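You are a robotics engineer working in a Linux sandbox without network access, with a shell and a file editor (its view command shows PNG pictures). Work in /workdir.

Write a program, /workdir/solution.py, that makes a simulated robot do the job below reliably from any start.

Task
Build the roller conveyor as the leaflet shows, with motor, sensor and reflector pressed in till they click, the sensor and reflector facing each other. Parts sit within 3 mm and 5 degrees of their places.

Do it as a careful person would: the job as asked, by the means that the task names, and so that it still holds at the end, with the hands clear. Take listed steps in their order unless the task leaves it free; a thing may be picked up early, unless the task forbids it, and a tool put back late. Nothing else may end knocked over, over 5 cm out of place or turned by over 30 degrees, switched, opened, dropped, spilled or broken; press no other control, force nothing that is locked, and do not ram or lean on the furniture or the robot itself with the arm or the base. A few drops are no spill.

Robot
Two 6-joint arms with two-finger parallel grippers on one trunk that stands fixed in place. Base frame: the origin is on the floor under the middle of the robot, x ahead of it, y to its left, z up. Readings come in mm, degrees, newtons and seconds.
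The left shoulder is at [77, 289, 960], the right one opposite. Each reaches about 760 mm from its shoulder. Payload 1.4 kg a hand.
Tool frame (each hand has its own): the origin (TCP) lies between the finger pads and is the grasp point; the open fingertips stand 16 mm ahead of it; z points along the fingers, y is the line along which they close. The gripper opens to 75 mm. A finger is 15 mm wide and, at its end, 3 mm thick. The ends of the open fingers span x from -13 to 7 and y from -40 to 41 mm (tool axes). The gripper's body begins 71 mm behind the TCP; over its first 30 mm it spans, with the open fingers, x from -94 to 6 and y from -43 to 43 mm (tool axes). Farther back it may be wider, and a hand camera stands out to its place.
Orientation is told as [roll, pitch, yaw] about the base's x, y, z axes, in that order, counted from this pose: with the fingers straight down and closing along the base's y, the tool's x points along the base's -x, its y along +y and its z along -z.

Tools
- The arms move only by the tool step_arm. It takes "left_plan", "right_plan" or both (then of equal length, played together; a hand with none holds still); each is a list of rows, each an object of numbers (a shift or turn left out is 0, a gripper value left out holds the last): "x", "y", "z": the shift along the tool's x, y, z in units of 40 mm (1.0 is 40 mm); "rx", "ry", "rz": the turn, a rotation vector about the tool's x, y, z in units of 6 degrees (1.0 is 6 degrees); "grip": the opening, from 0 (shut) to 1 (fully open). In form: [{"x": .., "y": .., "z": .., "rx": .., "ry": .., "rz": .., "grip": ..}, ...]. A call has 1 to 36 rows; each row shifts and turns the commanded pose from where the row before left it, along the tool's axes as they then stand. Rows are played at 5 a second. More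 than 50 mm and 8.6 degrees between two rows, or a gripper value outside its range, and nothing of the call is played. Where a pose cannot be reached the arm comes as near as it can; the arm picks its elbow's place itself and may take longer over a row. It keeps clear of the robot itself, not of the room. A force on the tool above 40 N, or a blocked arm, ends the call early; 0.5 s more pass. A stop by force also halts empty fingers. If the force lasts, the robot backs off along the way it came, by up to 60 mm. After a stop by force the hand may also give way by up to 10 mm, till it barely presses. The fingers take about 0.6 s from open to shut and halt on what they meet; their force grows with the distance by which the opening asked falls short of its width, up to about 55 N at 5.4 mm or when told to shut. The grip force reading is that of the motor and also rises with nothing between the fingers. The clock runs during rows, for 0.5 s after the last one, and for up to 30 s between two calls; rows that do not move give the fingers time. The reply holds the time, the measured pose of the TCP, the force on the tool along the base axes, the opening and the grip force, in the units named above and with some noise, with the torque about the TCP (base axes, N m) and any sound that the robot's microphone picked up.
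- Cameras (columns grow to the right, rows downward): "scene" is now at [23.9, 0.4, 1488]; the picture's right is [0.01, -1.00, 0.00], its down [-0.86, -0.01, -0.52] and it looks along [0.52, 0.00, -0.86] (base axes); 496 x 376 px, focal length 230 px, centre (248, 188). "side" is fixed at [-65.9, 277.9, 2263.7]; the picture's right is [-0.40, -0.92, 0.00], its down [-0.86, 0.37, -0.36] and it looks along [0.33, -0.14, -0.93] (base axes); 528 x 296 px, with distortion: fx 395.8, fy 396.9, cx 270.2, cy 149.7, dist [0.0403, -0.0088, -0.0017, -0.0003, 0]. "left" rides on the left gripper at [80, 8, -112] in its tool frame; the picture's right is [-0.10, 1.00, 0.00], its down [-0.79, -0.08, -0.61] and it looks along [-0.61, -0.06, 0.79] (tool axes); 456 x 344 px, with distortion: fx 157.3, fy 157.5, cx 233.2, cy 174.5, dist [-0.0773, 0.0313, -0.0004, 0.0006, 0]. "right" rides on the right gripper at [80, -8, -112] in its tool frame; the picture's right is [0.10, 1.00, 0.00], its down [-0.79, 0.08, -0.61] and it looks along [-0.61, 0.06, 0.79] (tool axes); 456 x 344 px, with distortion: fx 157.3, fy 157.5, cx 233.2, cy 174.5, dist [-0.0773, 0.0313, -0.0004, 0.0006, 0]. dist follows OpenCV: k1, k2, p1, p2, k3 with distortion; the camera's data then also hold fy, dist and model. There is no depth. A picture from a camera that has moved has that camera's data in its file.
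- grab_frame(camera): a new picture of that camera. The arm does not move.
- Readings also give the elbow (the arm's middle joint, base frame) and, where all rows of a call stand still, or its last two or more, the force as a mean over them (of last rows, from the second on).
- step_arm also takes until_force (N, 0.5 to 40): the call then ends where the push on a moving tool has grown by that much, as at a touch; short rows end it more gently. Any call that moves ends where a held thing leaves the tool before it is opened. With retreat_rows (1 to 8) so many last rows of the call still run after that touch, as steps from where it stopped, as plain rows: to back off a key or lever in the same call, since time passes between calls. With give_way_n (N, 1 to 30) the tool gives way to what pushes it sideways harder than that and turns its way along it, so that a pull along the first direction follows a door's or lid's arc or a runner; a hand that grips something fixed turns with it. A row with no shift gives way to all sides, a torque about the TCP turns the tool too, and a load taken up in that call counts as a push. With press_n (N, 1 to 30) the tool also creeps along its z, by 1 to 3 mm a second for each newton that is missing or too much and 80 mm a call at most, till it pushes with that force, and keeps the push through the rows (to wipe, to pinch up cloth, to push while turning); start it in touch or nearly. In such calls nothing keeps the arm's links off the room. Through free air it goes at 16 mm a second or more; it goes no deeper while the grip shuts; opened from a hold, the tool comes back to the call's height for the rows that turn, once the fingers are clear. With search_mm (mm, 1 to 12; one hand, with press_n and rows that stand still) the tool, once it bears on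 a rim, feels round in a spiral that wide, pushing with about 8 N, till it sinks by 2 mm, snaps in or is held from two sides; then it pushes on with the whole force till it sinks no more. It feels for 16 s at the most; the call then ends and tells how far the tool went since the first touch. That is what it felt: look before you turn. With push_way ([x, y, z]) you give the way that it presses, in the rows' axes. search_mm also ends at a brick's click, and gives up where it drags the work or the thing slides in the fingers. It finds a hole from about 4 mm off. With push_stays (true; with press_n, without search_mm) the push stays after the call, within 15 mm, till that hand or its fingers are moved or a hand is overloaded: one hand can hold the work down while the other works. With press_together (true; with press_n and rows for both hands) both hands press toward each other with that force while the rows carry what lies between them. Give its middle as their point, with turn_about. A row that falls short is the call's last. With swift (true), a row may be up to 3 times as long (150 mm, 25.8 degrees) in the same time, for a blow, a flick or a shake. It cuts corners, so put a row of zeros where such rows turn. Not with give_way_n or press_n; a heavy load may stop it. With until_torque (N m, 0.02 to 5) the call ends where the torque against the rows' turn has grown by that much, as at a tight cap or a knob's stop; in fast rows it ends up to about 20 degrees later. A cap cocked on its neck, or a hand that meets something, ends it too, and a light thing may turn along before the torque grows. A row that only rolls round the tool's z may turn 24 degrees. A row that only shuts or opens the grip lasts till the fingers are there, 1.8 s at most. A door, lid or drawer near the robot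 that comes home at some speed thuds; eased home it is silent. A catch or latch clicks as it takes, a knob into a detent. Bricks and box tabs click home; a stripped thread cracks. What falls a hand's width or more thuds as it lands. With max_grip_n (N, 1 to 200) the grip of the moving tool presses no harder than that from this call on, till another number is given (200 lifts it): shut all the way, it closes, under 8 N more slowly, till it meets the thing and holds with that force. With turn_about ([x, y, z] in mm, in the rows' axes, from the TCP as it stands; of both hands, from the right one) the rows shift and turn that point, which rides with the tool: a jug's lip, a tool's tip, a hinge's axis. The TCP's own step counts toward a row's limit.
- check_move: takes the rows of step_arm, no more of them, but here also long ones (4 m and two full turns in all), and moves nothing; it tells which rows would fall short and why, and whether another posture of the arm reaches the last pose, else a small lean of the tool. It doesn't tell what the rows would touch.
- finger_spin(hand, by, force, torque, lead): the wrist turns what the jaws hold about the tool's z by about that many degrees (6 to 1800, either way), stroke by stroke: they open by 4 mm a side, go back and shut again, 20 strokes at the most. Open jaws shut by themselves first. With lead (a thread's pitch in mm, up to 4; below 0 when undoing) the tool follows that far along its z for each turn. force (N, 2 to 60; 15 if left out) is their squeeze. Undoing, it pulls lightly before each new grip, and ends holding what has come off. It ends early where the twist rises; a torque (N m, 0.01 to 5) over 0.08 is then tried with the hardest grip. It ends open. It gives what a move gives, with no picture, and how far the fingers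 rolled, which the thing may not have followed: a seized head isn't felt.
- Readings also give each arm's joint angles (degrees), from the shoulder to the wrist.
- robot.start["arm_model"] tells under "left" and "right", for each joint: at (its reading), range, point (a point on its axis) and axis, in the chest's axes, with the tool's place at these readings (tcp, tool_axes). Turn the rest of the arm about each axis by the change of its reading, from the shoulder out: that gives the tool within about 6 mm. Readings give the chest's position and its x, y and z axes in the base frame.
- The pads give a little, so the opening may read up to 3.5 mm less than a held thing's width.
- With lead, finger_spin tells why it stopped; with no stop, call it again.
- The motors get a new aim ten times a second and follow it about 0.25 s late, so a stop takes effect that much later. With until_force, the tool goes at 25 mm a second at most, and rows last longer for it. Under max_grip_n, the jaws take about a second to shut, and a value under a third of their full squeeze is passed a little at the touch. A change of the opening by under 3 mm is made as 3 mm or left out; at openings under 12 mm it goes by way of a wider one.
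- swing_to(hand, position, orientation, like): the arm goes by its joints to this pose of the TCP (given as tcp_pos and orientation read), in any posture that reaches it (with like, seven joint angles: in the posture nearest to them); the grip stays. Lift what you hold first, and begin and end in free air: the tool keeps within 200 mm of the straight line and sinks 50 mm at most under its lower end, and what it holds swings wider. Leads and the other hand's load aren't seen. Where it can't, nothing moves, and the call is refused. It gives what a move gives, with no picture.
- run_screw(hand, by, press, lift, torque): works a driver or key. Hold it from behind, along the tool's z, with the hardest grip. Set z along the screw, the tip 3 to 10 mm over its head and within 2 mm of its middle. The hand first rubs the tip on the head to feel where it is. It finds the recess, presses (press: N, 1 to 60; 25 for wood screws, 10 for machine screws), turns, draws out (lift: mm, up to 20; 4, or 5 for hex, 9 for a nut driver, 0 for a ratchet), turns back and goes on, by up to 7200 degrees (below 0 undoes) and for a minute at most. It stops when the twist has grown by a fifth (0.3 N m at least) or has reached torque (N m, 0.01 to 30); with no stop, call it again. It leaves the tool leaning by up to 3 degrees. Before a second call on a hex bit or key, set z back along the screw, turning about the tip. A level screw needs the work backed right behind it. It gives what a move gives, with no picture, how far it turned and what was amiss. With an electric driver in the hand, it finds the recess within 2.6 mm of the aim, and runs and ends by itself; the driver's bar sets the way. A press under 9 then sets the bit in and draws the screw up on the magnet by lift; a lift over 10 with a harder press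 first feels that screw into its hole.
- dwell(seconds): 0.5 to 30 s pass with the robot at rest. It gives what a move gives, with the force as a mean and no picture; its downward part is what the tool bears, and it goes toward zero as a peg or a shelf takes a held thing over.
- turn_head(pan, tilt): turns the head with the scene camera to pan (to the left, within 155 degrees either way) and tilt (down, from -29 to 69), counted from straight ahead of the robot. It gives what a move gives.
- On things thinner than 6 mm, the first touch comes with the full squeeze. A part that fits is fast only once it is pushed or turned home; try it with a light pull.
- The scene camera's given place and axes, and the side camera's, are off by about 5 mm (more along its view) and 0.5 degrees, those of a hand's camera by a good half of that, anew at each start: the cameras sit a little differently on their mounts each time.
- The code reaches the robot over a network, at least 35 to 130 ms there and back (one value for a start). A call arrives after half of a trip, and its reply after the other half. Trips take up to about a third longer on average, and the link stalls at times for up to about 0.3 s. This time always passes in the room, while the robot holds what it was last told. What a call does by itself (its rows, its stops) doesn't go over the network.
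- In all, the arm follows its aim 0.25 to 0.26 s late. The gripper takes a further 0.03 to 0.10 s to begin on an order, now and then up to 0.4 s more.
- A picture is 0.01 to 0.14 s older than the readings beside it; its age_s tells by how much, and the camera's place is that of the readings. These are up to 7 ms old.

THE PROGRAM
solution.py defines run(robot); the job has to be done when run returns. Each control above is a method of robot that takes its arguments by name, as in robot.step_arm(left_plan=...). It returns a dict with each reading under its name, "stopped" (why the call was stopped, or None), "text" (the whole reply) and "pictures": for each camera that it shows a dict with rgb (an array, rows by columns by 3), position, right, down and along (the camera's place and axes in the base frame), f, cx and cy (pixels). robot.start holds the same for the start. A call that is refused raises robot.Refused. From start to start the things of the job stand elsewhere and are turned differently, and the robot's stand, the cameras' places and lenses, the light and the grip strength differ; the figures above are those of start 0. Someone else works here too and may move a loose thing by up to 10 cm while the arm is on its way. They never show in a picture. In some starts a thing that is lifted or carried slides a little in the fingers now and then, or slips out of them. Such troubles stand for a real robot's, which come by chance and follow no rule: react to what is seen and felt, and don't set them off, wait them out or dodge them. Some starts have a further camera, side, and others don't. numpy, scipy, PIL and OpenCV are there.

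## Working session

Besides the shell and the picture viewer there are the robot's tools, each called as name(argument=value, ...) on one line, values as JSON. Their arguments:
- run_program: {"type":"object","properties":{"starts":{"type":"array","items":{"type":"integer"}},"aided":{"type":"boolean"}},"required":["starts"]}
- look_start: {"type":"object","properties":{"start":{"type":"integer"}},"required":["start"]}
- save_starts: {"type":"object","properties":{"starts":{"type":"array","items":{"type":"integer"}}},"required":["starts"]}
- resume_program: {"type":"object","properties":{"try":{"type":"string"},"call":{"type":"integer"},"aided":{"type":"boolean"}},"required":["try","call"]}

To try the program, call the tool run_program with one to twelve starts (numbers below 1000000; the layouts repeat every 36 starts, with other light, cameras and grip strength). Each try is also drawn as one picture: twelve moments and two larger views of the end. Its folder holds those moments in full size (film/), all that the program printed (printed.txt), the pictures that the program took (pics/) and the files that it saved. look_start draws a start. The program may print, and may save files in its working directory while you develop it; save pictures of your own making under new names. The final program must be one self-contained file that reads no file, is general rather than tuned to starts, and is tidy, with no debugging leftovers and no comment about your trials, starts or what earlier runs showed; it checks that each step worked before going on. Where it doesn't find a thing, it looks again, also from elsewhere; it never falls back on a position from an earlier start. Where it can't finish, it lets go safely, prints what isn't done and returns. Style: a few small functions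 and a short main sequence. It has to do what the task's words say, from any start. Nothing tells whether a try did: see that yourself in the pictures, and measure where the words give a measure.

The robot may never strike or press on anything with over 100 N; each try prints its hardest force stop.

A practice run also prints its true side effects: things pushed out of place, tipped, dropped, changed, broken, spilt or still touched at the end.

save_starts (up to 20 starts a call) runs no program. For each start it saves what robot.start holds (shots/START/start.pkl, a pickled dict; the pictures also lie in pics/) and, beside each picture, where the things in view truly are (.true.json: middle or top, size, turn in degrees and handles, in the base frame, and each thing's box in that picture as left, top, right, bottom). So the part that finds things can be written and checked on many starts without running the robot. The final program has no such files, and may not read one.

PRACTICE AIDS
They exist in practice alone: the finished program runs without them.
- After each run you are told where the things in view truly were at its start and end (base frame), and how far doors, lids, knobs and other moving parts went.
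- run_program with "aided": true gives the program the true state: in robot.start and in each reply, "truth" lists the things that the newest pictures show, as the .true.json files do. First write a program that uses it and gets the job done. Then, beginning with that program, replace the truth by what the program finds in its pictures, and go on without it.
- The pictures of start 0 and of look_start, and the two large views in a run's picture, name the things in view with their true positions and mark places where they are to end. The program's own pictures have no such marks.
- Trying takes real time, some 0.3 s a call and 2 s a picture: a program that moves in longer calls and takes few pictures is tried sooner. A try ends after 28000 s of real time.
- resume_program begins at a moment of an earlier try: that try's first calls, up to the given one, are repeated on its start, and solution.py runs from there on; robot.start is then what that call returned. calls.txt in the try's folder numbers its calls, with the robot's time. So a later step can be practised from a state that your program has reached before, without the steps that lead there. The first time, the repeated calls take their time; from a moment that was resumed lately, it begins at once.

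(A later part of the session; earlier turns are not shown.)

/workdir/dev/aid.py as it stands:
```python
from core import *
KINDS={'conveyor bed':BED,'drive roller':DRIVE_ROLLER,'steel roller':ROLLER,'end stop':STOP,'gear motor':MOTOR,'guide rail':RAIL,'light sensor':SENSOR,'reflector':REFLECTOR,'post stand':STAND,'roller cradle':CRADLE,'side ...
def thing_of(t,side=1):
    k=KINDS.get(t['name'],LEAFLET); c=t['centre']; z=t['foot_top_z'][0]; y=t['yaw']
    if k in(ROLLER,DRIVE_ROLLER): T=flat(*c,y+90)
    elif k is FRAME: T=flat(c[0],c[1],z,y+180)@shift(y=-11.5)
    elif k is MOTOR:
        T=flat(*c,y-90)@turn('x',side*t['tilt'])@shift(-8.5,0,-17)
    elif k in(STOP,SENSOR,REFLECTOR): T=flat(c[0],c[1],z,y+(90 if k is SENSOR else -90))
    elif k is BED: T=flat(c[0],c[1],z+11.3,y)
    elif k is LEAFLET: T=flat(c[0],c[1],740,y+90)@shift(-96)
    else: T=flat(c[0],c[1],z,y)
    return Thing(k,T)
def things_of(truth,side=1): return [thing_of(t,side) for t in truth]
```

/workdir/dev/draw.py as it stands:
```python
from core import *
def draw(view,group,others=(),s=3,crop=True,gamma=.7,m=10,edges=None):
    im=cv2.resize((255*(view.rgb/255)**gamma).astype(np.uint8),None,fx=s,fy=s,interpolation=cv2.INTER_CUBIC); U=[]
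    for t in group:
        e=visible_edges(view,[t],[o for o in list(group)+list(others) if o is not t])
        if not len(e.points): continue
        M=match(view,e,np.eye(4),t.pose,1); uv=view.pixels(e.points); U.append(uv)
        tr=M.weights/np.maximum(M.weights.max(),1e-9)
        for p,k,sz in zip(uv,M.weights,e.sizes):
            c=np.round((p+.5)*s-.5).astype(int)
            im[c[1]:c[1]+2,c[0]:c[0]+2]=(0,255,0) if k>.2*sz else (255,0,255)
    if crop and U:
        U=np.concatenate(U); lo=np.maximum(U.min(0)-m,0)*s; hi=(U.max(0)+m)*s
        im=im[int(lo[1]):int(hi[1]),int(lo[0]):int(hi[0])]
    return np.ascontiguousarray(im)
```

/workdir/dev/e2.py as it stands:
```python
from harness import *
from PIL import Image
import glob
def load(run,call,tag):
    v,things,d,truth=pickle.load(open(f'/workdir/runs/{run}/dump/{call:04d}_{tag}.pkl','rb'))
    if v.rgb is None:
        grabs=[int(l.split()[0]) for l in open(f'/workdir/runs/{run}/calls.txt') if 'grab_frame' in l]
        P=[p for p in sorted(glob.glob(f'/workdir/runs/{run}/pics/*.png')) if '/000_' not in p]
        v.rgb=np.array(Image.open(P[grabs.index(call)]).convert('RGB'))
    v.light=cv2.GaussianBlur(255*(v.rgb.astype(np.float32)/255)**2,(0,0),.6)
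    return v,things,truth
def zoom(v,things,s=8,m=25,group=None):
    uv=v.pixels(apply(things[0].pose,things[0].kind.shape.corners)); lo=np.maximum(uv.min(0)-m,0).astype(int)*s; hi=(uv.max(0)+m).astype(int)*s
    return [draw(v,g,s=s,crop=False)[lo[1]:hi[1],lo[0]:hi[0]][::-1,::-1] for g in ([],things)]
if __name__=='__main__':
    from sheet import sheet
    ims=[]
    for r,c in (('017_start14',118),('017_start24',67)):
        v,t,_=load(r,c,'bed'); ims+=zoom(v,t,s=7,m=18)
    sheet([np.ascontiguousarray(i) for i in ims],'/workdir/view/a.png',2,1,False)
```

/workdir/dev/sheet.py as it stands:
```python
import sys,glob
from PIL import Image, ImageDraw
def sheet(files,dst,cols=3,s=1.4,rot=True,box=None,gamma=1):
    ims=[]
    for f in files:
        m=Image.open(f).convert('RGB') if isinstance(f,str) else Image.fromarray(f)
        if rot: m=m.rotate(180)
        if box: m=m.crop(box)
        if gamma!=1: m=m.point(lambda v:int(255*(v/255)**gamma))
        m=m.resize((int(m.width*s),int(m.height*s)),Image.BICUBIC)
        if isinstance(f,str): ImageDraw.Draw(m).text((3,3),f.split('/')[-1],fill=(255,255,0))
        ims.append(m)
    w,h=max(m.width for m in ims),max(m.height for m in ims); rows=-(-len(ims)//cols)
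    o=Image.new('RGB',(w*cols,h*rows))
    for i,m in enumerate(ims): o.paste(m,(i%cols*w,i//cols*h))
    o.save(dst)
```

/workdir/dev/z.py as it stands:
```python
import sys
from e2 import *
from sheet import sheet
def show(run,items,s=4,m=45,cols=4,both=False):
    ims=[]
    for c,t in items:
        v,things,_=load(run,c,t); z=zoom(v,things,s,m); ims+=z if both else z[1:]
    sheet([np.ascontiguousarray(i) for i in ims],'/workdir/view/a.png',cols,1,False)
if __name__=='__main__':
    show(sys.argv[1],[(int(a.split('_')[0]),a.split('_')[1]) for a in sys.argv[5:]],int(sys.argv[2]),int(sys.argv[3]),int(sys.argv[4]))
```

```bash
cd /workdir/dev; sed -i 's/elif k is FRAME: T=flat(c\[0\],c\[1\],z,y+180)/elif k is FRAME: T=flat(c[0],c[1],c[2]-34.85,y+180)/' aid.py; awk '$1>=92 && $1<=117' ../runs/022_start5/notes.txt | grep " \(view\|load\|watch\|gripped\|bed\) " | cut -c1-120; python - <<'E'
from z import *
show('022_start5',[(117,'bed'),(117,'side')],4,60,4,True)
E
```

```text
93 244s watch 4.32 321.70 99.13
96 252s view 0.78 256.93 [-0.3 2.7 0.1 -0.1 -0.0 -0.0]
96 252s view 0.75 303.44 [-2.7 -2.1 -0.8 0.1 0.1 -0.3]
96 252s load 0.70 93.91 [1.3 0.1 -3.7 -0.2 -3.1 -0.3] 27.60
96 252s bed [-1.2 -1.3 33.8 0.0 3.6 0.4] true [-78.8 9.8 48.8] err [0.0 -1.5 1.5]
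99 256s view 0.65 216.34 [0.5 0.9 0.5 0.1 -0.3 -0.3]
99 256s view 0.78 280.86 [-2.6 -2.2 -0.6 0.1 0.0 -0.4]
99 256s load 0.65 91.95 [-1.0 0.1 3.9 -0.0 2.5 0.0] 27.30
99 256s bed [-2.4 -3.4 4.7 -2.3 -5.1 0.2] true [-78.8 9.8 24.8] err [1.4 -5.3 -2.3]
113 272s view 0.78 188.11 [1.5 2.3 1.3 0.1 -0.3 -0.2]
113 272s view 0.75 272.25 [-2.3 -1.9 -0.9 0.2 0.1 -0.3]
113 272s load 0.67 83.90 [-0.5 0.3 0.6 -0.1 -0.1 -0.2] 27.30
113 272s bed [-4.3 -0.4 -1.5 -0.5 -0.4 0.2] true [-80.3 7.5 17.8] err [0.5 -3.4 -2.1]
117 275s view 0.81 204.71 [1.5 1.1 2.6 0.0 -0.3 -0.3]
117 275s view 0.75 284.72 [-2.2 -2.2 -0.8 0.1 0.0 -0.3]
117 275s load 0.63 97.88 [0.4 0.2 -0.5 -0.1 0.0 -0.3] 27.30
117 275s bed [-3.4 -0.7 8.8 -0.7 -0.4 0.5] true [-80.3 7.5 27.8] err [0.7 -2.5 -1.8]
```

View /workdir/view/a.png

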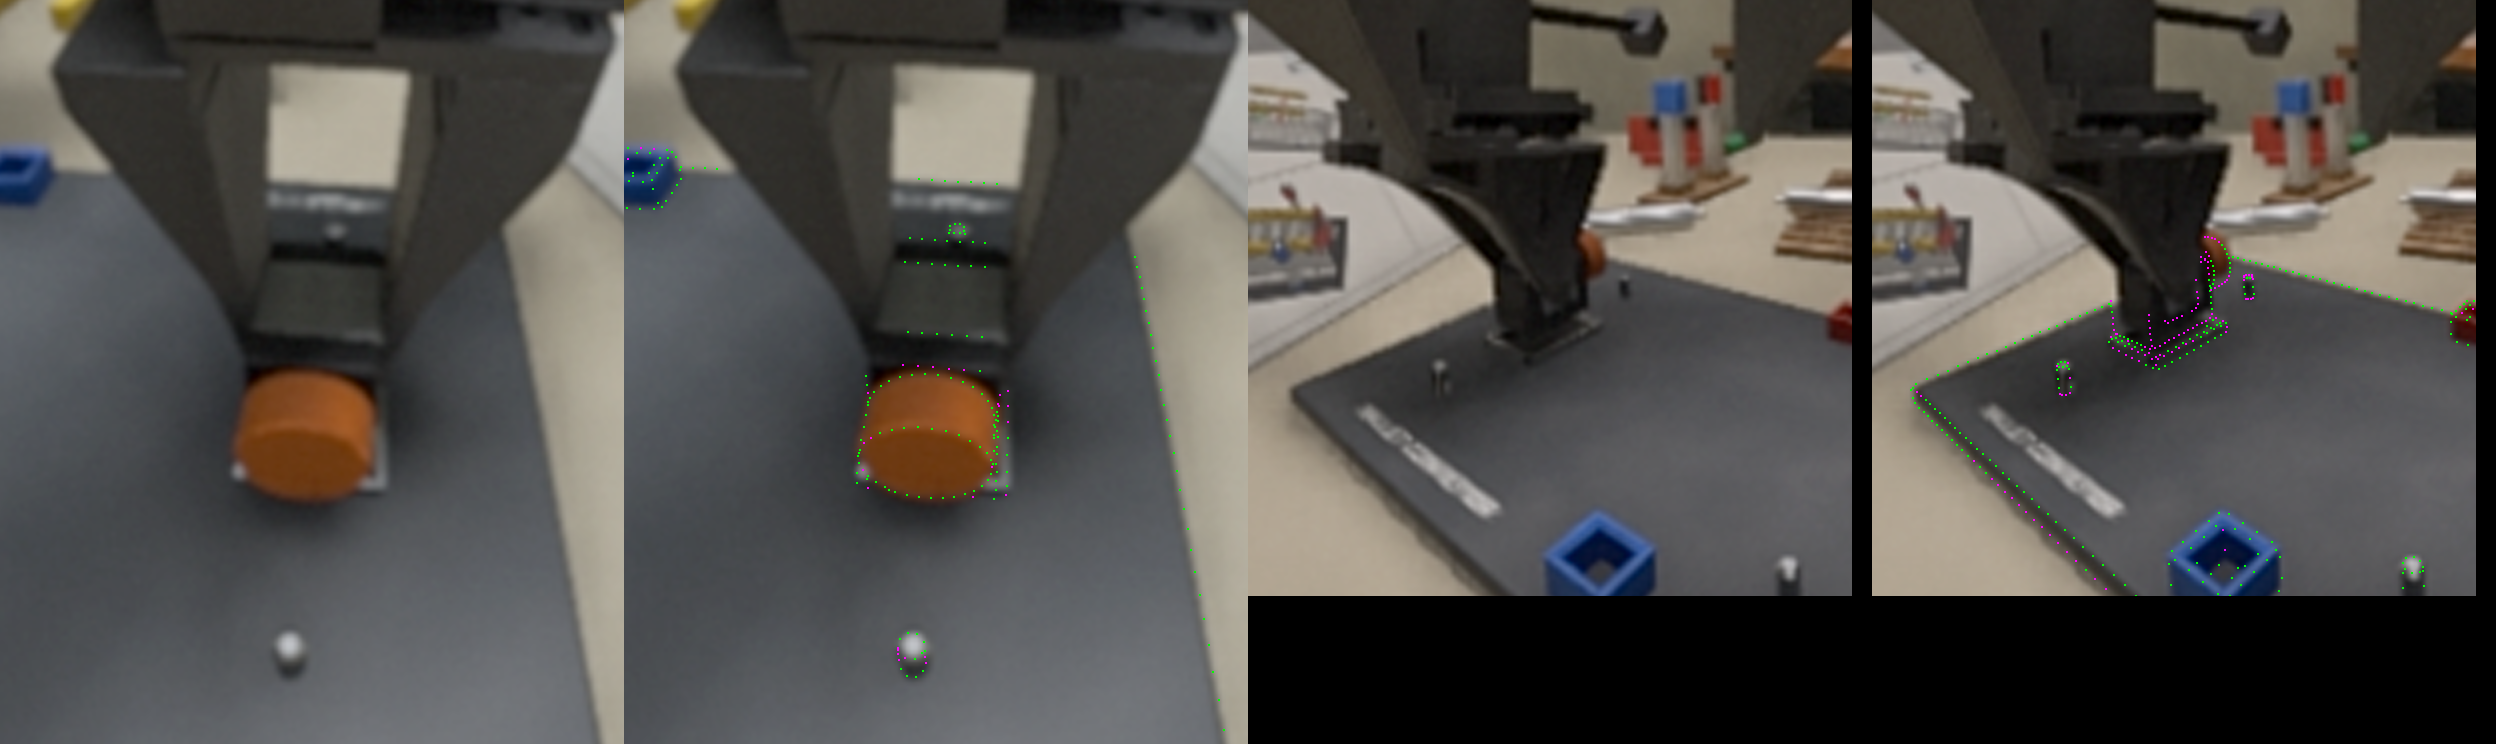

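```bash
cd /workdir/dev; cat > tr.py <<'E'
# when did things truly move
import sys,glob,pickle
from harness import *
last={}
for f in sorted(glob.glob(f'/workdir/runs/{sys.argv[1]}/dump/*.pkl')):
    for t in pickle.load(open(f,'rb'))[3]:
        if any(n in t['name'] for n in sys.argv[2:]):
            c=np.array(t['centre'])
            if t['name'] not in last or norm(c-last[t['name']][0])>2: print(f.split('/')[-1],t['name'],c,t['yaw'],t.get('tilt'),'prev seen',last.get(t['name'],(0,0))[1])
            last[t['name']]=c,f.split('/')[-1]
E
python tr.py 022_start7 stop reflector sensor; grep -n "take\|STEP\|watch\|detour" ../runs/022_start7/notes.txt | cut -d: -f2- | awk '$1>500' | cut -c1-80; awk '$1>=60' ../runs/022_start0/notes.txt | grep -v nudge| head -30 | cut -c1-220
```

```text
0056_close.pkl end stop [ 544. -228.  770.] -104.0 0 prev seen 0
0056_close.pkl light sensor [575. -79. 800.] -112.0 0 prev seen 0
0056_close.pkl reflector [ 550. -139.  800.] -112.0 0 prev seen 0
1425_load.pkl end stop [ 540. -242.  770.] -105.0 27 prev seen 1420_close.pkl
1425_load.pkl reflector [ 521. -182.  776.] -67.0 78 prev seen 1420_close.pkl
1428_load.pkl end stop [ 540. -258.  747.] 87.0 91 prev seen 1425_load.pkl
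1428_load.pkl reflector [ 505. -188.  754.] -54.0 99 prev seen 1425_load.pkl
518 795s STEP 3 drive roller
522 812s take drive roller 1.29 0 24 42.00
532 832s watch 6.06 325.21 113.10
569 876s STEP 4 steel roller
572 892s take steel roller 0.90 0 36 42.00
584 914s watch 6.54 405.51 100.20
609 943s STEP 5 steel roller
612 959s take steel roller 3.30 1 22 42.00
623 983s watch 6.33 324.43 112.00
770 1151s watch 6.33 324.43 112.03
902 1304s watch 6.84 324.43 112.11
1042 1456s STEP 6 steel roller
1046 1473s take steel roller 6.70 1 20 52.00
1062 1507s watch 3.93 322.99 97.03
1206 1671s watch 3.80 322.29 84.82
1374 1868s watch 3.81 322.28 84.75
1405 1906s STEP 7 steel roller
1408 1922s take steel roller 16.02 1 41 56.00
1425 1952s detour inf 6.96
1439 1996s take steel roller 0.48 0 16 42.00
1449 2014s watch 7.37 405.50 102.27
1472 2042s STEP 8 guide rail
1476 2058s take guide rail 2.70 0 16 34.00
1488 2080s watch 3.04 258.83 80.01
1505 2102s STEP 9 guide rail
1509 2117s take guide rail 1.28 0 6 34.00
1520 2138s watch 3.81 323.57 77.69
1550 2174s STEP 10 end stop
61 166s load 0.70 74.63 [-0.0 0.1 0.3 -0.1 1.3 -0.6] 55.40
64 172s down 2 [-0.9 -1.6 -0.3 -0.3 0.2 0.1]
65 173s down 6 [-1.2 -3.1 -0.0 -0.9 0.5 -0.2]
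72 195s refresh motor 1.00 0.97 4.63 off [0.0 3.0 -3.1]
72 195s twins [0.96 0.69 0.62 0.80] [0.90 0.63 0.23 0.09] [5.95 3.15 1.63 0.37]
72 195s take motor 11.74 0 85 75.00
74 206s refresh motor 1.00 0.93 2.84 off [-1.1 1.0 -3.0]
74 206s twins [0.93 0.43 0.64 0.68] [0.53 0.58 0.46 -0.03] [7.41 4.15 2.74 1.01]
74 206s refresh steel roller 1.00 0.87 5.30 off [0.0 7.3 -0.9]
76 209s close 30 0.81 111.53 [-0.6 -1.2 1.3 -0.0 0.4 -0.6]
76 209s close 30 0.72 225.34 [-0.2 0.4 1.1 0.0 0.3 -0.6]
78 211s close 0 0.74 111.64 [1.3 0.3 1.4 0.1 0.0 -0.6]
78 211s close 0 0.62 338.44 [0.4 0.8 0.7 -0.0 -0.1 0.1]
78 211s twins [0.73 0.64 0.67 0.47] [0.81 0.75 0.22 0.38] [8.95 5.54 3.63 1.87]
79 213s gripped 55.40 57 [0.7 -0.4 0.5 -0.1 -0.1 -0.2]
80 216s EVENT step_arm [stopped in row 11 (left hand): the held thing left the tool; the commanded pose is now the measured one]
80 216s TROUBLE the left arm was held up
85 229s find motor 0.80 0.95 [268.0 23.3 755.4] off [2.0 2.3 0.5]
87 237s refresh motor 1.00 1.03 3.89 off [0.3 2.8 -2.5]
87 237s twins [1.03 0.66 0.71 0.62] [0.67 0.19 -0.10 -0.27] [1.70 0.85 0.61 0.34]
87 237s take motor inf 0 0 None
87 237s TROUBLE no way to grasp the motor
91 248s refresh motor 1.00 1.02 0.38 off [0.4 3.0 -2.3]
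91 248s twins [1.02 0.72 0.71 0.63] [0.68 0.26 -0.05 -0.25] [3.40 1.84 1.27 0.72]
91 248s take motor inf 0 0 None
91 248s TROUBLE no way to grasp the motor
95 258s refresh motor 1.00 1.01 0.33 off [0.5 2.9 -2.6]
95 258s twins [1.01 0.71 0.70 0.63] [0.68 0.24 -0.05 -0.24] [5.09 2.79 1.92 1.11]
95 258s take motor inf 0 0 None
95 258s TROUBLE no way to grasp the motor
```

```bash
cd /workdir/dev; awk '$1>=1405 && $1<=1430' ../runs/022_start7/notes.txt | grep -v nudge | cut -c1-130;  awk '$1>=1409 && $1<=1426' ../runs/022_start7/trace.txt | cut -c1-140; python - <<'E'
from z import *
ims=[]
for c,t in ((1414,'close'),(1420,'close'),(1425,'load')):
    try: v,things,_=load('022_start7',c,t); ims.append(np.ascontiguousarray(draw(v,things,s=2,crop=False)[::-1,::-1]))
    except Exception as e: print(e)
sheet(ims,'/workdir/view/a.png',3,1,False)
E
ls ../runs/022_start7/dump | awk -F_ '$1>1405 && $1<1430'
```

```text
1405 1906s view 0.71 522.12 [-1.8 0.4 2.2 0.7 -0.1 0.3]
1405 1906s view 0.69 655.06 [1.1 0.4 -1.7 -0.1 -0.1 0.1]
1405 1906s check True 0.57 70.15 [0.2 -0.3 0.6 0.1 0.3 -0.9] true [41.0 0.4 44.7] err [-0.5 -0.3 1.1]
1405 1906s STEP 7 steel roller
1408 1922s refresh steel roller 1.00 0.76 4.38 off [8.7 5.6 0.2]
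1408 1922s twins [0.76] [0] [0.76]
1408 1922s take steel roller 16.02 1 41 56.00
1410 1933s refresh steel roller 1.00 0.61 3.92 off [10.4 2.7 -0.3]
1410 1933s twins [0.63] [0] [1.39]
1415 1940s close 30 0.66 75.77 [-0.8 -1.7 0.5 -0.1 -0.0 0.5]
1415 1940s close 30 0.53 156.67 [-0.5 -1.5 0.3 0.0 -0.0 0.9]
1420 1946s close 0 0.71 69.30 [-1.1 -0.0 0.9 0.0 0.0 -0.4]
1420 1946s close 0 0.57 225.28 [-0.5 -0.0 0.6 0.0 -0.0 -0.2]
1420 1946s twins [0.88] [0] [2.27]
1423 1950s gripped 20.50 22 [-0.5 1.9 -0.4 0.4 -0.9 -0.9]
1425 1952s load 0.68 45.18 [1.0 0.6 0.9 -0.0 -0.3 0.1] 20.50
1425 1952s detour inf 6.96
1428 1967s load 0.66 44.78 [0.0 -0.6 0.1 0.1 -0.3 0.1] 20.50
1409 r 35 q 12.88 67.21 -56.12 -38.62 -36.63 -67.96 lag -0.20 2.64 -2.47 0.34 -0.01 0.41 bias 0.05 0.22 -1.97 1.17 -0.10 0.27 F [-0.6, -0.4,
1411 r 11 q 12.57 69.16 -45.04 -52.60 -36.63 -66.35 lag -0.35 2.06 -1.42 0.27 0.11 0.79 bias 0.05 0.82 -1.97 1.17 -0.10 0.27 F [3.0, 1.1, 1.
1412 r 3 q 12.70 68.90 -46.00 -52.80 -36.60 -66.10 lag -0.12 1.06 -1.07 0.02 -0.13 0.91 bias 0.01 0.80 -2.03 1.06 -0.10 0.28 F [-3.0, -0.9, 
1413 r 3 q 12.78 69.20 -45.99 -52.32 -36.65 -66.31 lag -0.08 2.45 -2.05 1.55 -1.13 -0.38 bias 0.01 0.80 -2.03 0.89 -0.10 0.33 F [-4.3, -1.3,
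1414 r 5 q 12.03 69.36 -46.63 -51.77 -35.00 -64.91 lag -0.38 0.78 -1.38 0.36 0.81 0.79 bias 0.01 0.94 -2.03 0.91 -0.32 0.25 F [3.5, 2.1, 0.3
1416 r 7 q 12.38 70.92 -42.46 -58.39 -35.35 -65.03 lag 0.13 1.96 -0.11 -0.43 -1.11 -0.26 bias -0.03 0.94 -2.03 0.91 -0.00 0.27 F [0.9, -0.7,
1417 r 5 q 11.93 70.72 -42.34 -58.14 -35.14 -65.01 lag -0.46 1.02 -1.21 1.50 1.04 0.24 bias -0.08 0.83 -1.09 0.44 -0.29 0.26 F [-0.6, 0.6, -
1418 r 3 q 12.39 71.23 -42.67 -57.79 -35.57 -64.98 lag 0.05 2.02 -0.76 0.28 -0.69 0.23 bias -0.12 0.83 -1.09 0.63 0.23 0.26 F [-5.5, -1.1, 2
1419 r 2 q 12.00 71.20 -42.80 -57.80 -35.50 -65.00 lag -0.31 0.81 -0.97 0.63 0.02 0.27 bias -0.17 0.78 -1.09 0.63 0.09 0.26 F [0.2, 0.4, 1.3
1421 r 3 q 12.37 71.13 -42.70 -57.76 -35.63 -65.20 lag 0.08 1.06 -1.60 1.94 -0.81 -0.69 bias -0.10 0.78 -1.09 0.63 0.09 0.26 F [3.8, 0.0, 1.
1422 r 3 q 12.05 71.20 -42.81 -57.68 -35.60 -64.43 lag -0.29 0.71 -0.99 1.00 -0.07 0.81 bias -0.15 0.78 -1.09 1.08 -0.04 0.01 F [0.0, -1.0, 
1423 r 2 q 12.04 71.08 -42.54 -57.97 -35.66 -64.00 lag -0.28 0.83 -1.25 1.29 -0.01 0.38 bias -0.08 0.78 -1.09 1.08 -0.04 0.13 F [-3.5, 0.4, 
1424 r 7 q 12.10 69.00 -45.70 -50.00 -35.60 -64.10 lag -0.15 -1.96 -2.03 0.64 -0.10 0.23 bias -0.08 0.78 -1.09 1.08 -0.04 0.13 F [-1.4, -0.2
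1426 r 36 q 48.01 -1.52 30.41 -65.06 22.78 28.02 lag -0.05 -0.98 0.62 -1.79 1.85 2.07 bias -0.08 -0.14 -1.19 0.65 -0.04 0.13 F [3.6, 3.3, 0.
[Errno 2] No such file or directory: '/workdir/runs/022_start7/dump/1414_close.pkl'
1415_close.pkl
1420_close.pkl
1425_load.pkl
1428_load.pkl
```

View /workdir/view/a.png

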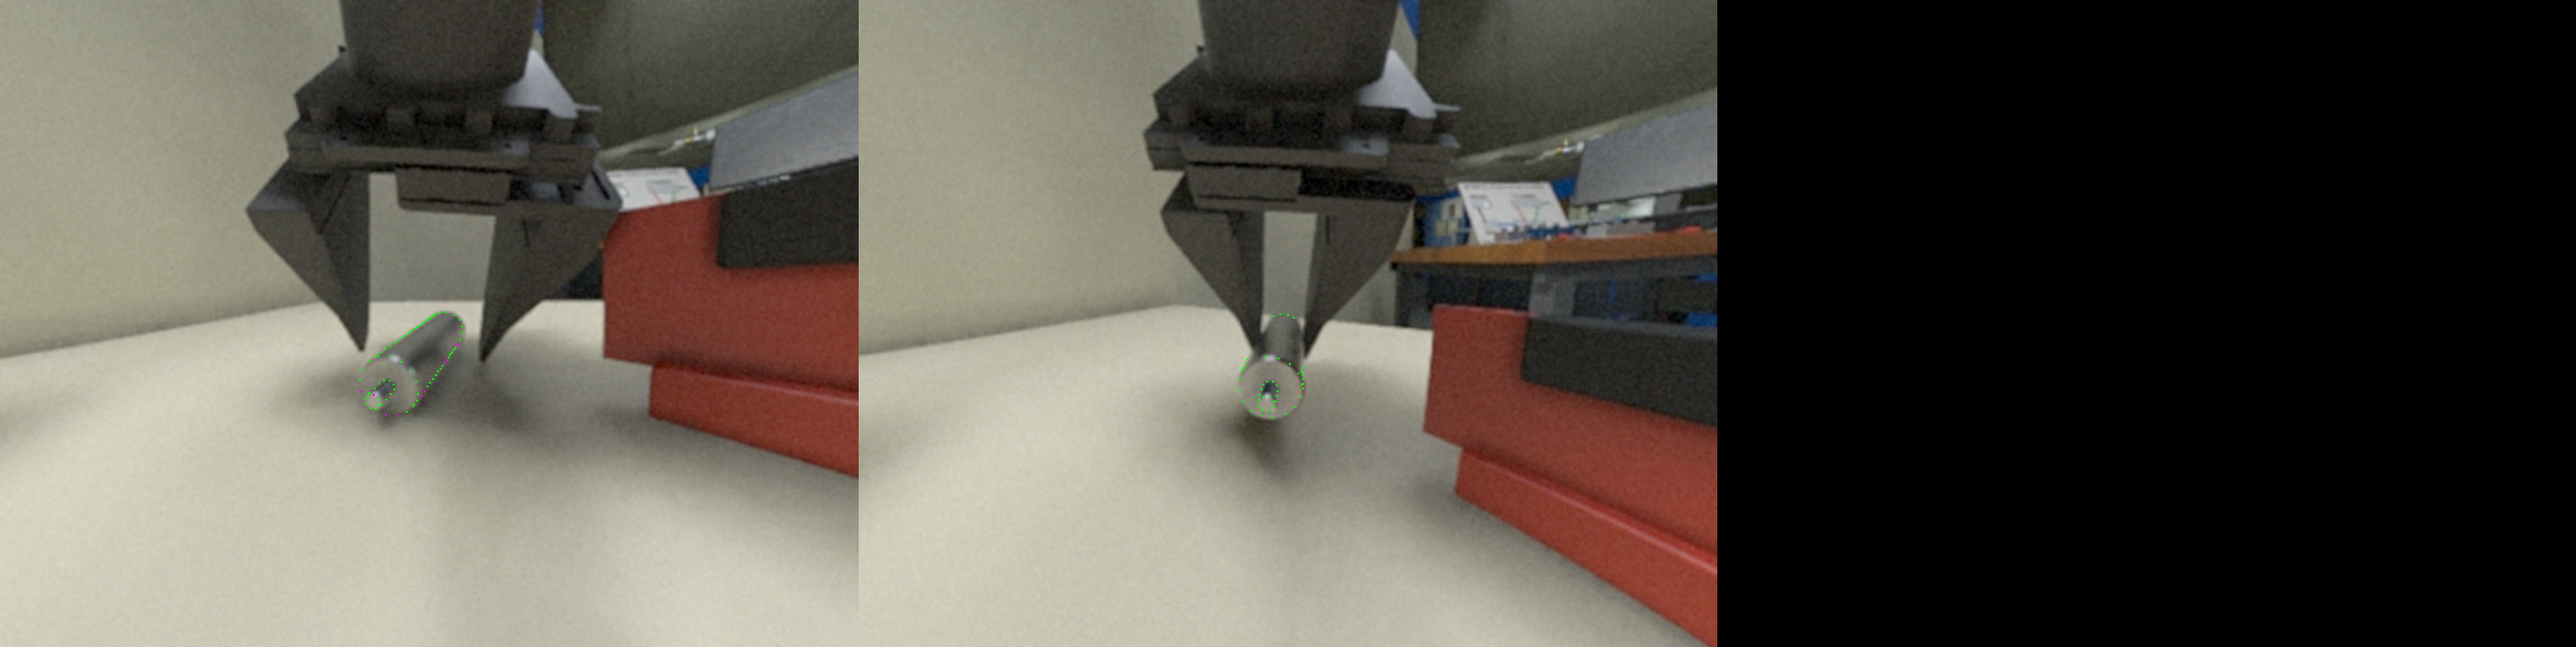

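```bash
cd /workdir; ls; ls src dev; wc -l src/*.py
```

```text
dev
pics
runs
shots
solution.py
src
start0
view
dev:
__pycache__
aid.py
ba.py
build.py
c1.py
c2.py
c3.py
c4.py
c5.py
c6.py
c7.py
c8.py
c9.py
close.py
col.pkl
core.py
d1.py
d2.py
d3.py
d4.py
d5.py
d6.py
d7.py
d8.py
data.py
draw.py
e1.py
e2.py
ed.py
f1.py
f2.py
final.py
harness.py
kerr.pkl
kin.py
lay.py
m0.py
m1.py
m2.py
m3.py
m4.py
m5.py
m6.py
n1.py
n2.py
o1.py
o_frame.pkl
o_ller.pkl
o_otor.pkl
o_rail.pkl
o_stop.pkl
pl1.py
plot.py
rec.py
run_survey.py
s1.py
s2.py
s3.py
s4.py
s5.py
s6.py
s7.py
sheet.py
sight.pkl
sight2.pkl
sm.py
stub.py
t1.py
t2.py
t3.py
t4.py
t5.py
tr.py
up.py
v1.py
v2.py
v3.py
v4.py
vis.py
z.py

src:
p1_base.py
p2_arm.py
p3_shapes.py
p4_plan.py
p5_vision.py
p6_hand.py
p7_find.py
p8_cell.py
p9_work.py
   68 src/p1_base.py
  162 src/p2_arm.py
  245 src/p3_shapes.py
  149 src/p4_plan.py
  134 src/p5_vision.py
  280 src/p6_hand.py
  206 src/p7_find.py
  133 src/p8_cell.py
  344 src/p9_work.py
 1721 total
```

```bash
cd /workdir; cat src/p1_base.py src/p2_arm.py
```

```text
"""Build the roller conveyor of the leaflet with two arms and their hand cameras."""
import contextlib
import copy
import itertools
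import re
from collections import namedtuple

import cv2
import numpy as np
from numpy.linalg import inv, norm

cv2.setNumThreads(1)

TABLE = 740.0
DOWN = np.diag([-1.0, 1.0, -1.0, 1.0])     # tool axes with the fingers straight down


class Trouble(Exception):
    """A step did not work."""


# ---------------------------------------------------------------- poses (4 x 4, mm and degrees)

def shift(x=0.0, y=0.0, z=0.0):
    x, y, z = np.broadcast_arrays(x, y, z)
    T = np.tile(np.eye(4), x.shape + (1, 1))
    T[..., :3, 3] = np.stack([x, y, z], -1)
    return T


def turn(axis, degrees):
    a = np.radians(degrees)
    i, j = ('xyz'.index(axis) + 1) % 3, ('xyz'.index(axis) + 2) % 3
    T = np.tile(np.eye(4), np.shape(a) + (1, 1))
    T[..., i, i] = T[..., j, j] = np.cos(a)
    T[..., j, i], T[..., i, j] = np.sin(a), -np.sin(a)
    return T


def flat(x, y, z, yaw):
    return shift(x, y, z) @ turn('z', yaw)


def twist(v):
    """The pose of a small motion: shift in mm, rotation vector in radians."""
    T = shift(*v[:3])
    T[:3, :3] = cv2.Rodrigues(np.array(v[3:], float))[0]
    return T


def untwist(T):
    return np.r_[T[:3, 3], cv2.Rodrigues(np.ascontiguousarray(T[:3, :3]))[0].ravel()]


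def apply(T, points):
    return points @ np.swapaxes(T[..., :3, :3], -1, -2) + T[..., None, :3, 3]


def yaw_of(T):
    return np.degrees(np.arctan2(T[..., 1, 0], T[..., 0, 0]))


def gap(A, B):
    """How far apart two poses are, in mm and in degrees."""
    d = untwist(inv(A) @ B)
    return norm(d[:3]), np.degrees(norm(d[3:]))


# ---------------------------------------------------------------- the arms

class Chain:
    """Kinematics of one arm. Joints count alike for both arms, from the upright reference posture."""

    REFERENCE = np.array([0, 0, 90, 90, 90, 0.0])
    USED = [0, 1, 3, 4, 5, 6]

    def __init__(self, start, side):
        model = start['arm_model'][side]
        points, axes = (np.array(model[k], float)[self.USED] for k in ('point', 'axis'))
        points += start['chest position']
        tcp = np.add(model['tcp'], start['chest position'])
        for i, angle in enumerate(self.REFERENCE - np.array(model['at'])[self.USED]):
            R = cv2.Rodrigues(axes[i] * np.radians(angle))[0]
            tcp = R @ (tcp - points[i]) + points[i]
            points[i + 1:] = (points[i + 1:] - points[i]) @ R.T + points[i]
            axes[i + 1:] = axes[i + 1:] @ R.T
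        self.sign = np.sign(axes.sum(1))
        self.base = np.r_[points[0, :2], points[1, 2]]
        self.place = shift(*self.base)
        wrist = np.r_[points[3, :2], points[4, 2]]
        self.links = np.diff([self.base, points[1], points[2], points[3], wrist, tcp], axis=0) * [1, 0, 1]
        self.low, self.high = np.sort(self.joints(np.array(model['range']).T), axis=0)

    def joints(self, reading):
        return (np.array(reading)[..., self.USED] - self.REFERENCE) * self.sign

    def frames(self, q):
        """The frames of the six joints and of the tool."""
        q = np.asarray(q, float)
        T, out = self.place, []
        for i, (axis, link) in enumerate(zip('zyyyxz', [np.zeros(3), *self.links[:4], np.zeros(3)])):
            T = T @ shift(*link) @ turn(axis, q[..., i])
            out.append(T)
        return np.stack(out + [T @ shift(*self.links[4]) @ DOWN], -3)

    def pose(self, q):
        return self.frames(q)[..., 6, :, :]

    def solve(self, T):
        """Joint angles for tool poses, NaN where the arm is too short."""
        W = inv(self.place) @ T @ DOWN @ shift(*-self.links[4])
        x, y, z = np.moveaxis(W[..., :3, 3], -1, 0)
        heading = np.arctan2(y, x)
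        M = turn('z', -np.degrees(heading)) @ W
        pitch = np.arctan2(M[..., 0, 2], M[..., 2, 2])
        r = np.hypot(x, y) - self.links[0, 0] - self.links[3, 2] * np.sin(pitch)
        z = z - self.links[3, 2] * np.cos(pitch)
        a, b = norm(self.links[1]), norm(self.links[2])
        with np.errstate(invalid='ignore'):
            bend = np.arccos((r * r + z * z - a * a - b * b) / (2 * a * b))
        shoulder = np.arctan2(r, z) - np.arctan2(b * np.sin(bend), a + b * np.cos(bend))
        elbow = bend - np.arctan2(self.links[2, 0], self.links[2, 2])
        return np.degrees(np.stack([heading, shoulder, elbow, pitch - shoulder - elbow,
                                    -np.arcsin(np.clip(M[..., 1, 2], -1, 1)),
                                    np.arctan2(M[..., 1, 0], M[..., 1, 1])], -1))

    def levers(self, q, point):
        """Rows of [motion of the point in mm, axis] for a radian of each joint."""
        F = self.frames(q)[..., :6, :, :]
        axes = np.stack([F[..., i, :3, k] for i, k in enumerate([2, 1, 1, 1, 0, 2])], -2)
        return np.concatenate([np.cross(axes, np.asarray(point)[..., None, :] - F[..., :3, 3]), axes], -1)


STIFFNESS = np.array([80, 80, 80, 10, 10, 10]) * 1000.0      # N mm per radian


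def paced(path, top=8.0):
    """Joint vectors along a path, one a row, that gather speed and lose it gently."""
    path = np.array(path)
    way = np.r_[0, np.cumsum(np.abs(np.diff(path, axis=0) * [1, 1, 1, 1.3, 1.3, 0.9]).max(1) + 1e-9)]
    steps = [0.5]
    while 2 * sum(steps) < way[-1]:
        steps.append(min(steps[-1] + 1.3, top))
    marks = np.cumsum(steps + steps[::-1] if way[-1] > 0.6 else [1])
    return list(np.array([np.interp(marks * way[-1] / marks[-1], way, joint) for joint in path.T]).T)


class Drive:
    """Moves one arm's joints, as they are read. Friction makes each joint trail its aim by a band."""

    def __init__(self, robot, side):
        self.robot, self.side = robot, side
        self.model = Chain(robot.start, side)
        self.read(robot.start)
        self.aim = self.q
        self.bias = np.zeros(6)      # the middle of the band, from the reading
        self.clicked = False

    def read(self, reply):
        roll, pitch, yaw = reply[self.side + '_orientation']
        T = shift(*reply[self.side + '_tcp_pos']) @ turn('z', yaw) @ turn('y', pitch) @ turn('x', roll) @ DOWN
        rough, fine = self.model.joints(reply[self.side + '_joint angles']), self.model.solve(T)
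        self.q = fine if np.abs(fine - rough).max() < 0.3 else rough
        self.width = reply[self.side + '_grip_width']

    @property
    def band(self):
        reach = norm(self.model.frames(self.q)[3, :2, 3] - self.model.base[:2])
        return np.array([0.3, np.interp(reach, (270, 450), (0.95, 1.3)), 0.7, 0.62, 0.58, 0.5])

    def grip(self, opening):
        self.play([self.aim] * 2, opening)

    def relax(self):
        """Stop pushing."""
        self.play(np.linspace(self.aim, self.q + self.bias, 3)[1:])

    def bend(self, force, point):
        """How far the joints' springs bend when a point that rides with the tool pushes with this force."""
        return np.degrees(self.model.levers(self.q, apply(self.model.pose(self.q), point[None])[0])[:, :3] @ force / STIFFNESS)

    def push(self, bend):
        """Press on what the tool touches, by aiming each joint beyond its place."""
        aim = self.q + self.bias + bend + np.clip(3 * bend, -self.band, self.band)
        self.play(np.linspace(self.aim, aim, 6)[[1, 2, 3, 4, 5, 5]])

    def swing(self, q):
        """Go to these joints through free air; afterwards the aim is known exactly."""
        T = self.model.pose(q) @ DOWN
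        angles = np.degrees([np.arctan2(T[2, 1], T[2, 2]), -np.arcsin(T[2, 0]), np.arctan2(T[1, 0], T[0, 0])])
        self.read(self.robot.swing_to(hand=self.side, position=T[:3, 3].tolist(), orientation=angles.tolist()))
        self.aim, self.bias = q, np.zeros(6)

    def play(self, aims, opening=None):
        """Send the aim through these joint vectors, one row each or more where a step is too long."""
        rows, last = [], self.aim
        for aim in np.clip(aims, self.model.low + 1, self.model.high - 1):
            poses = self.model.pose(np.linspace(last, aim, 9))
            mm, degrees = 8 * np.max([gap(A, B) for A, B in zip(poses, poses[1:])], 0)
            count = int(max(mm / 45, degrees / 8, np.abs(aim - last).max() / 9)) + 1
            rows += list(np.linspace(last, aim, count + 1)[1:])
            last = aim
        for first in range(0, len(rows), 36):
            part = np.array([self.aim] + rows[first:first + 36])
            poses = self.model.pose(part)
            steps = [untwist(T) / np.repeat([40, np.radians(6)], 3) for T in inv(poses[:-1]) @ poses[1:]]
            plan = [dict(zip(('x', 'y', 'z', 'rx', 'ry', 'rz'), s.tolist())) for s in steps]
            if opening is not None:
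                plan[0]['grip'] = float(opening) / 75
            reply = self.robot.step_arm(**{self.side + '_plan': plan})
            self.read(reply)
            self.aim = part[-1]
            self.clicked |= bool(re.search('heard:.*(snap|click)', reply['text']))
            trace(self, part, reply)  #dbg
            if reply['stopped'] or 'out of reach' in reply['text']:
                self.aim, self.bias = self.q, np.zeros(6)
                raise Trouble(f'the {self.side} arm was held up')

    def follow(self, path, opening=None, bend=None):
        """Lead the joints along a path, each aim ahead of its joint by the band. In free air, learn where that lies."""
        band, before, last, lead, aims = self.band, self.q, self.q, np.zeros(6), []
        for q in path:
            goes = np.abs(q - last) > [0.03, 0.04, 0.04, 0.06, 0.06, 0.08]
            lead, last = np.where(goes, np.sign(q - last) * band, lead), np.where(goes, q, last)
            aims.append(last + lead + self.bias + (0 if bend is None else bend))
        self.play(aims + aims[-1:], opening)
        if bend is None:
            ahead = self.aim - self.q
            went = ((self.q - before) * lead > 0) & (np.abs(self.q - before) > 0.1) & (np.abs(lead) >= band)
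            self.bias = np.clip(self.bias + 0.4 * went * (ahead - lead - self.bias), ahead - 1.4 * band, ahead + 1.4 * band)
```

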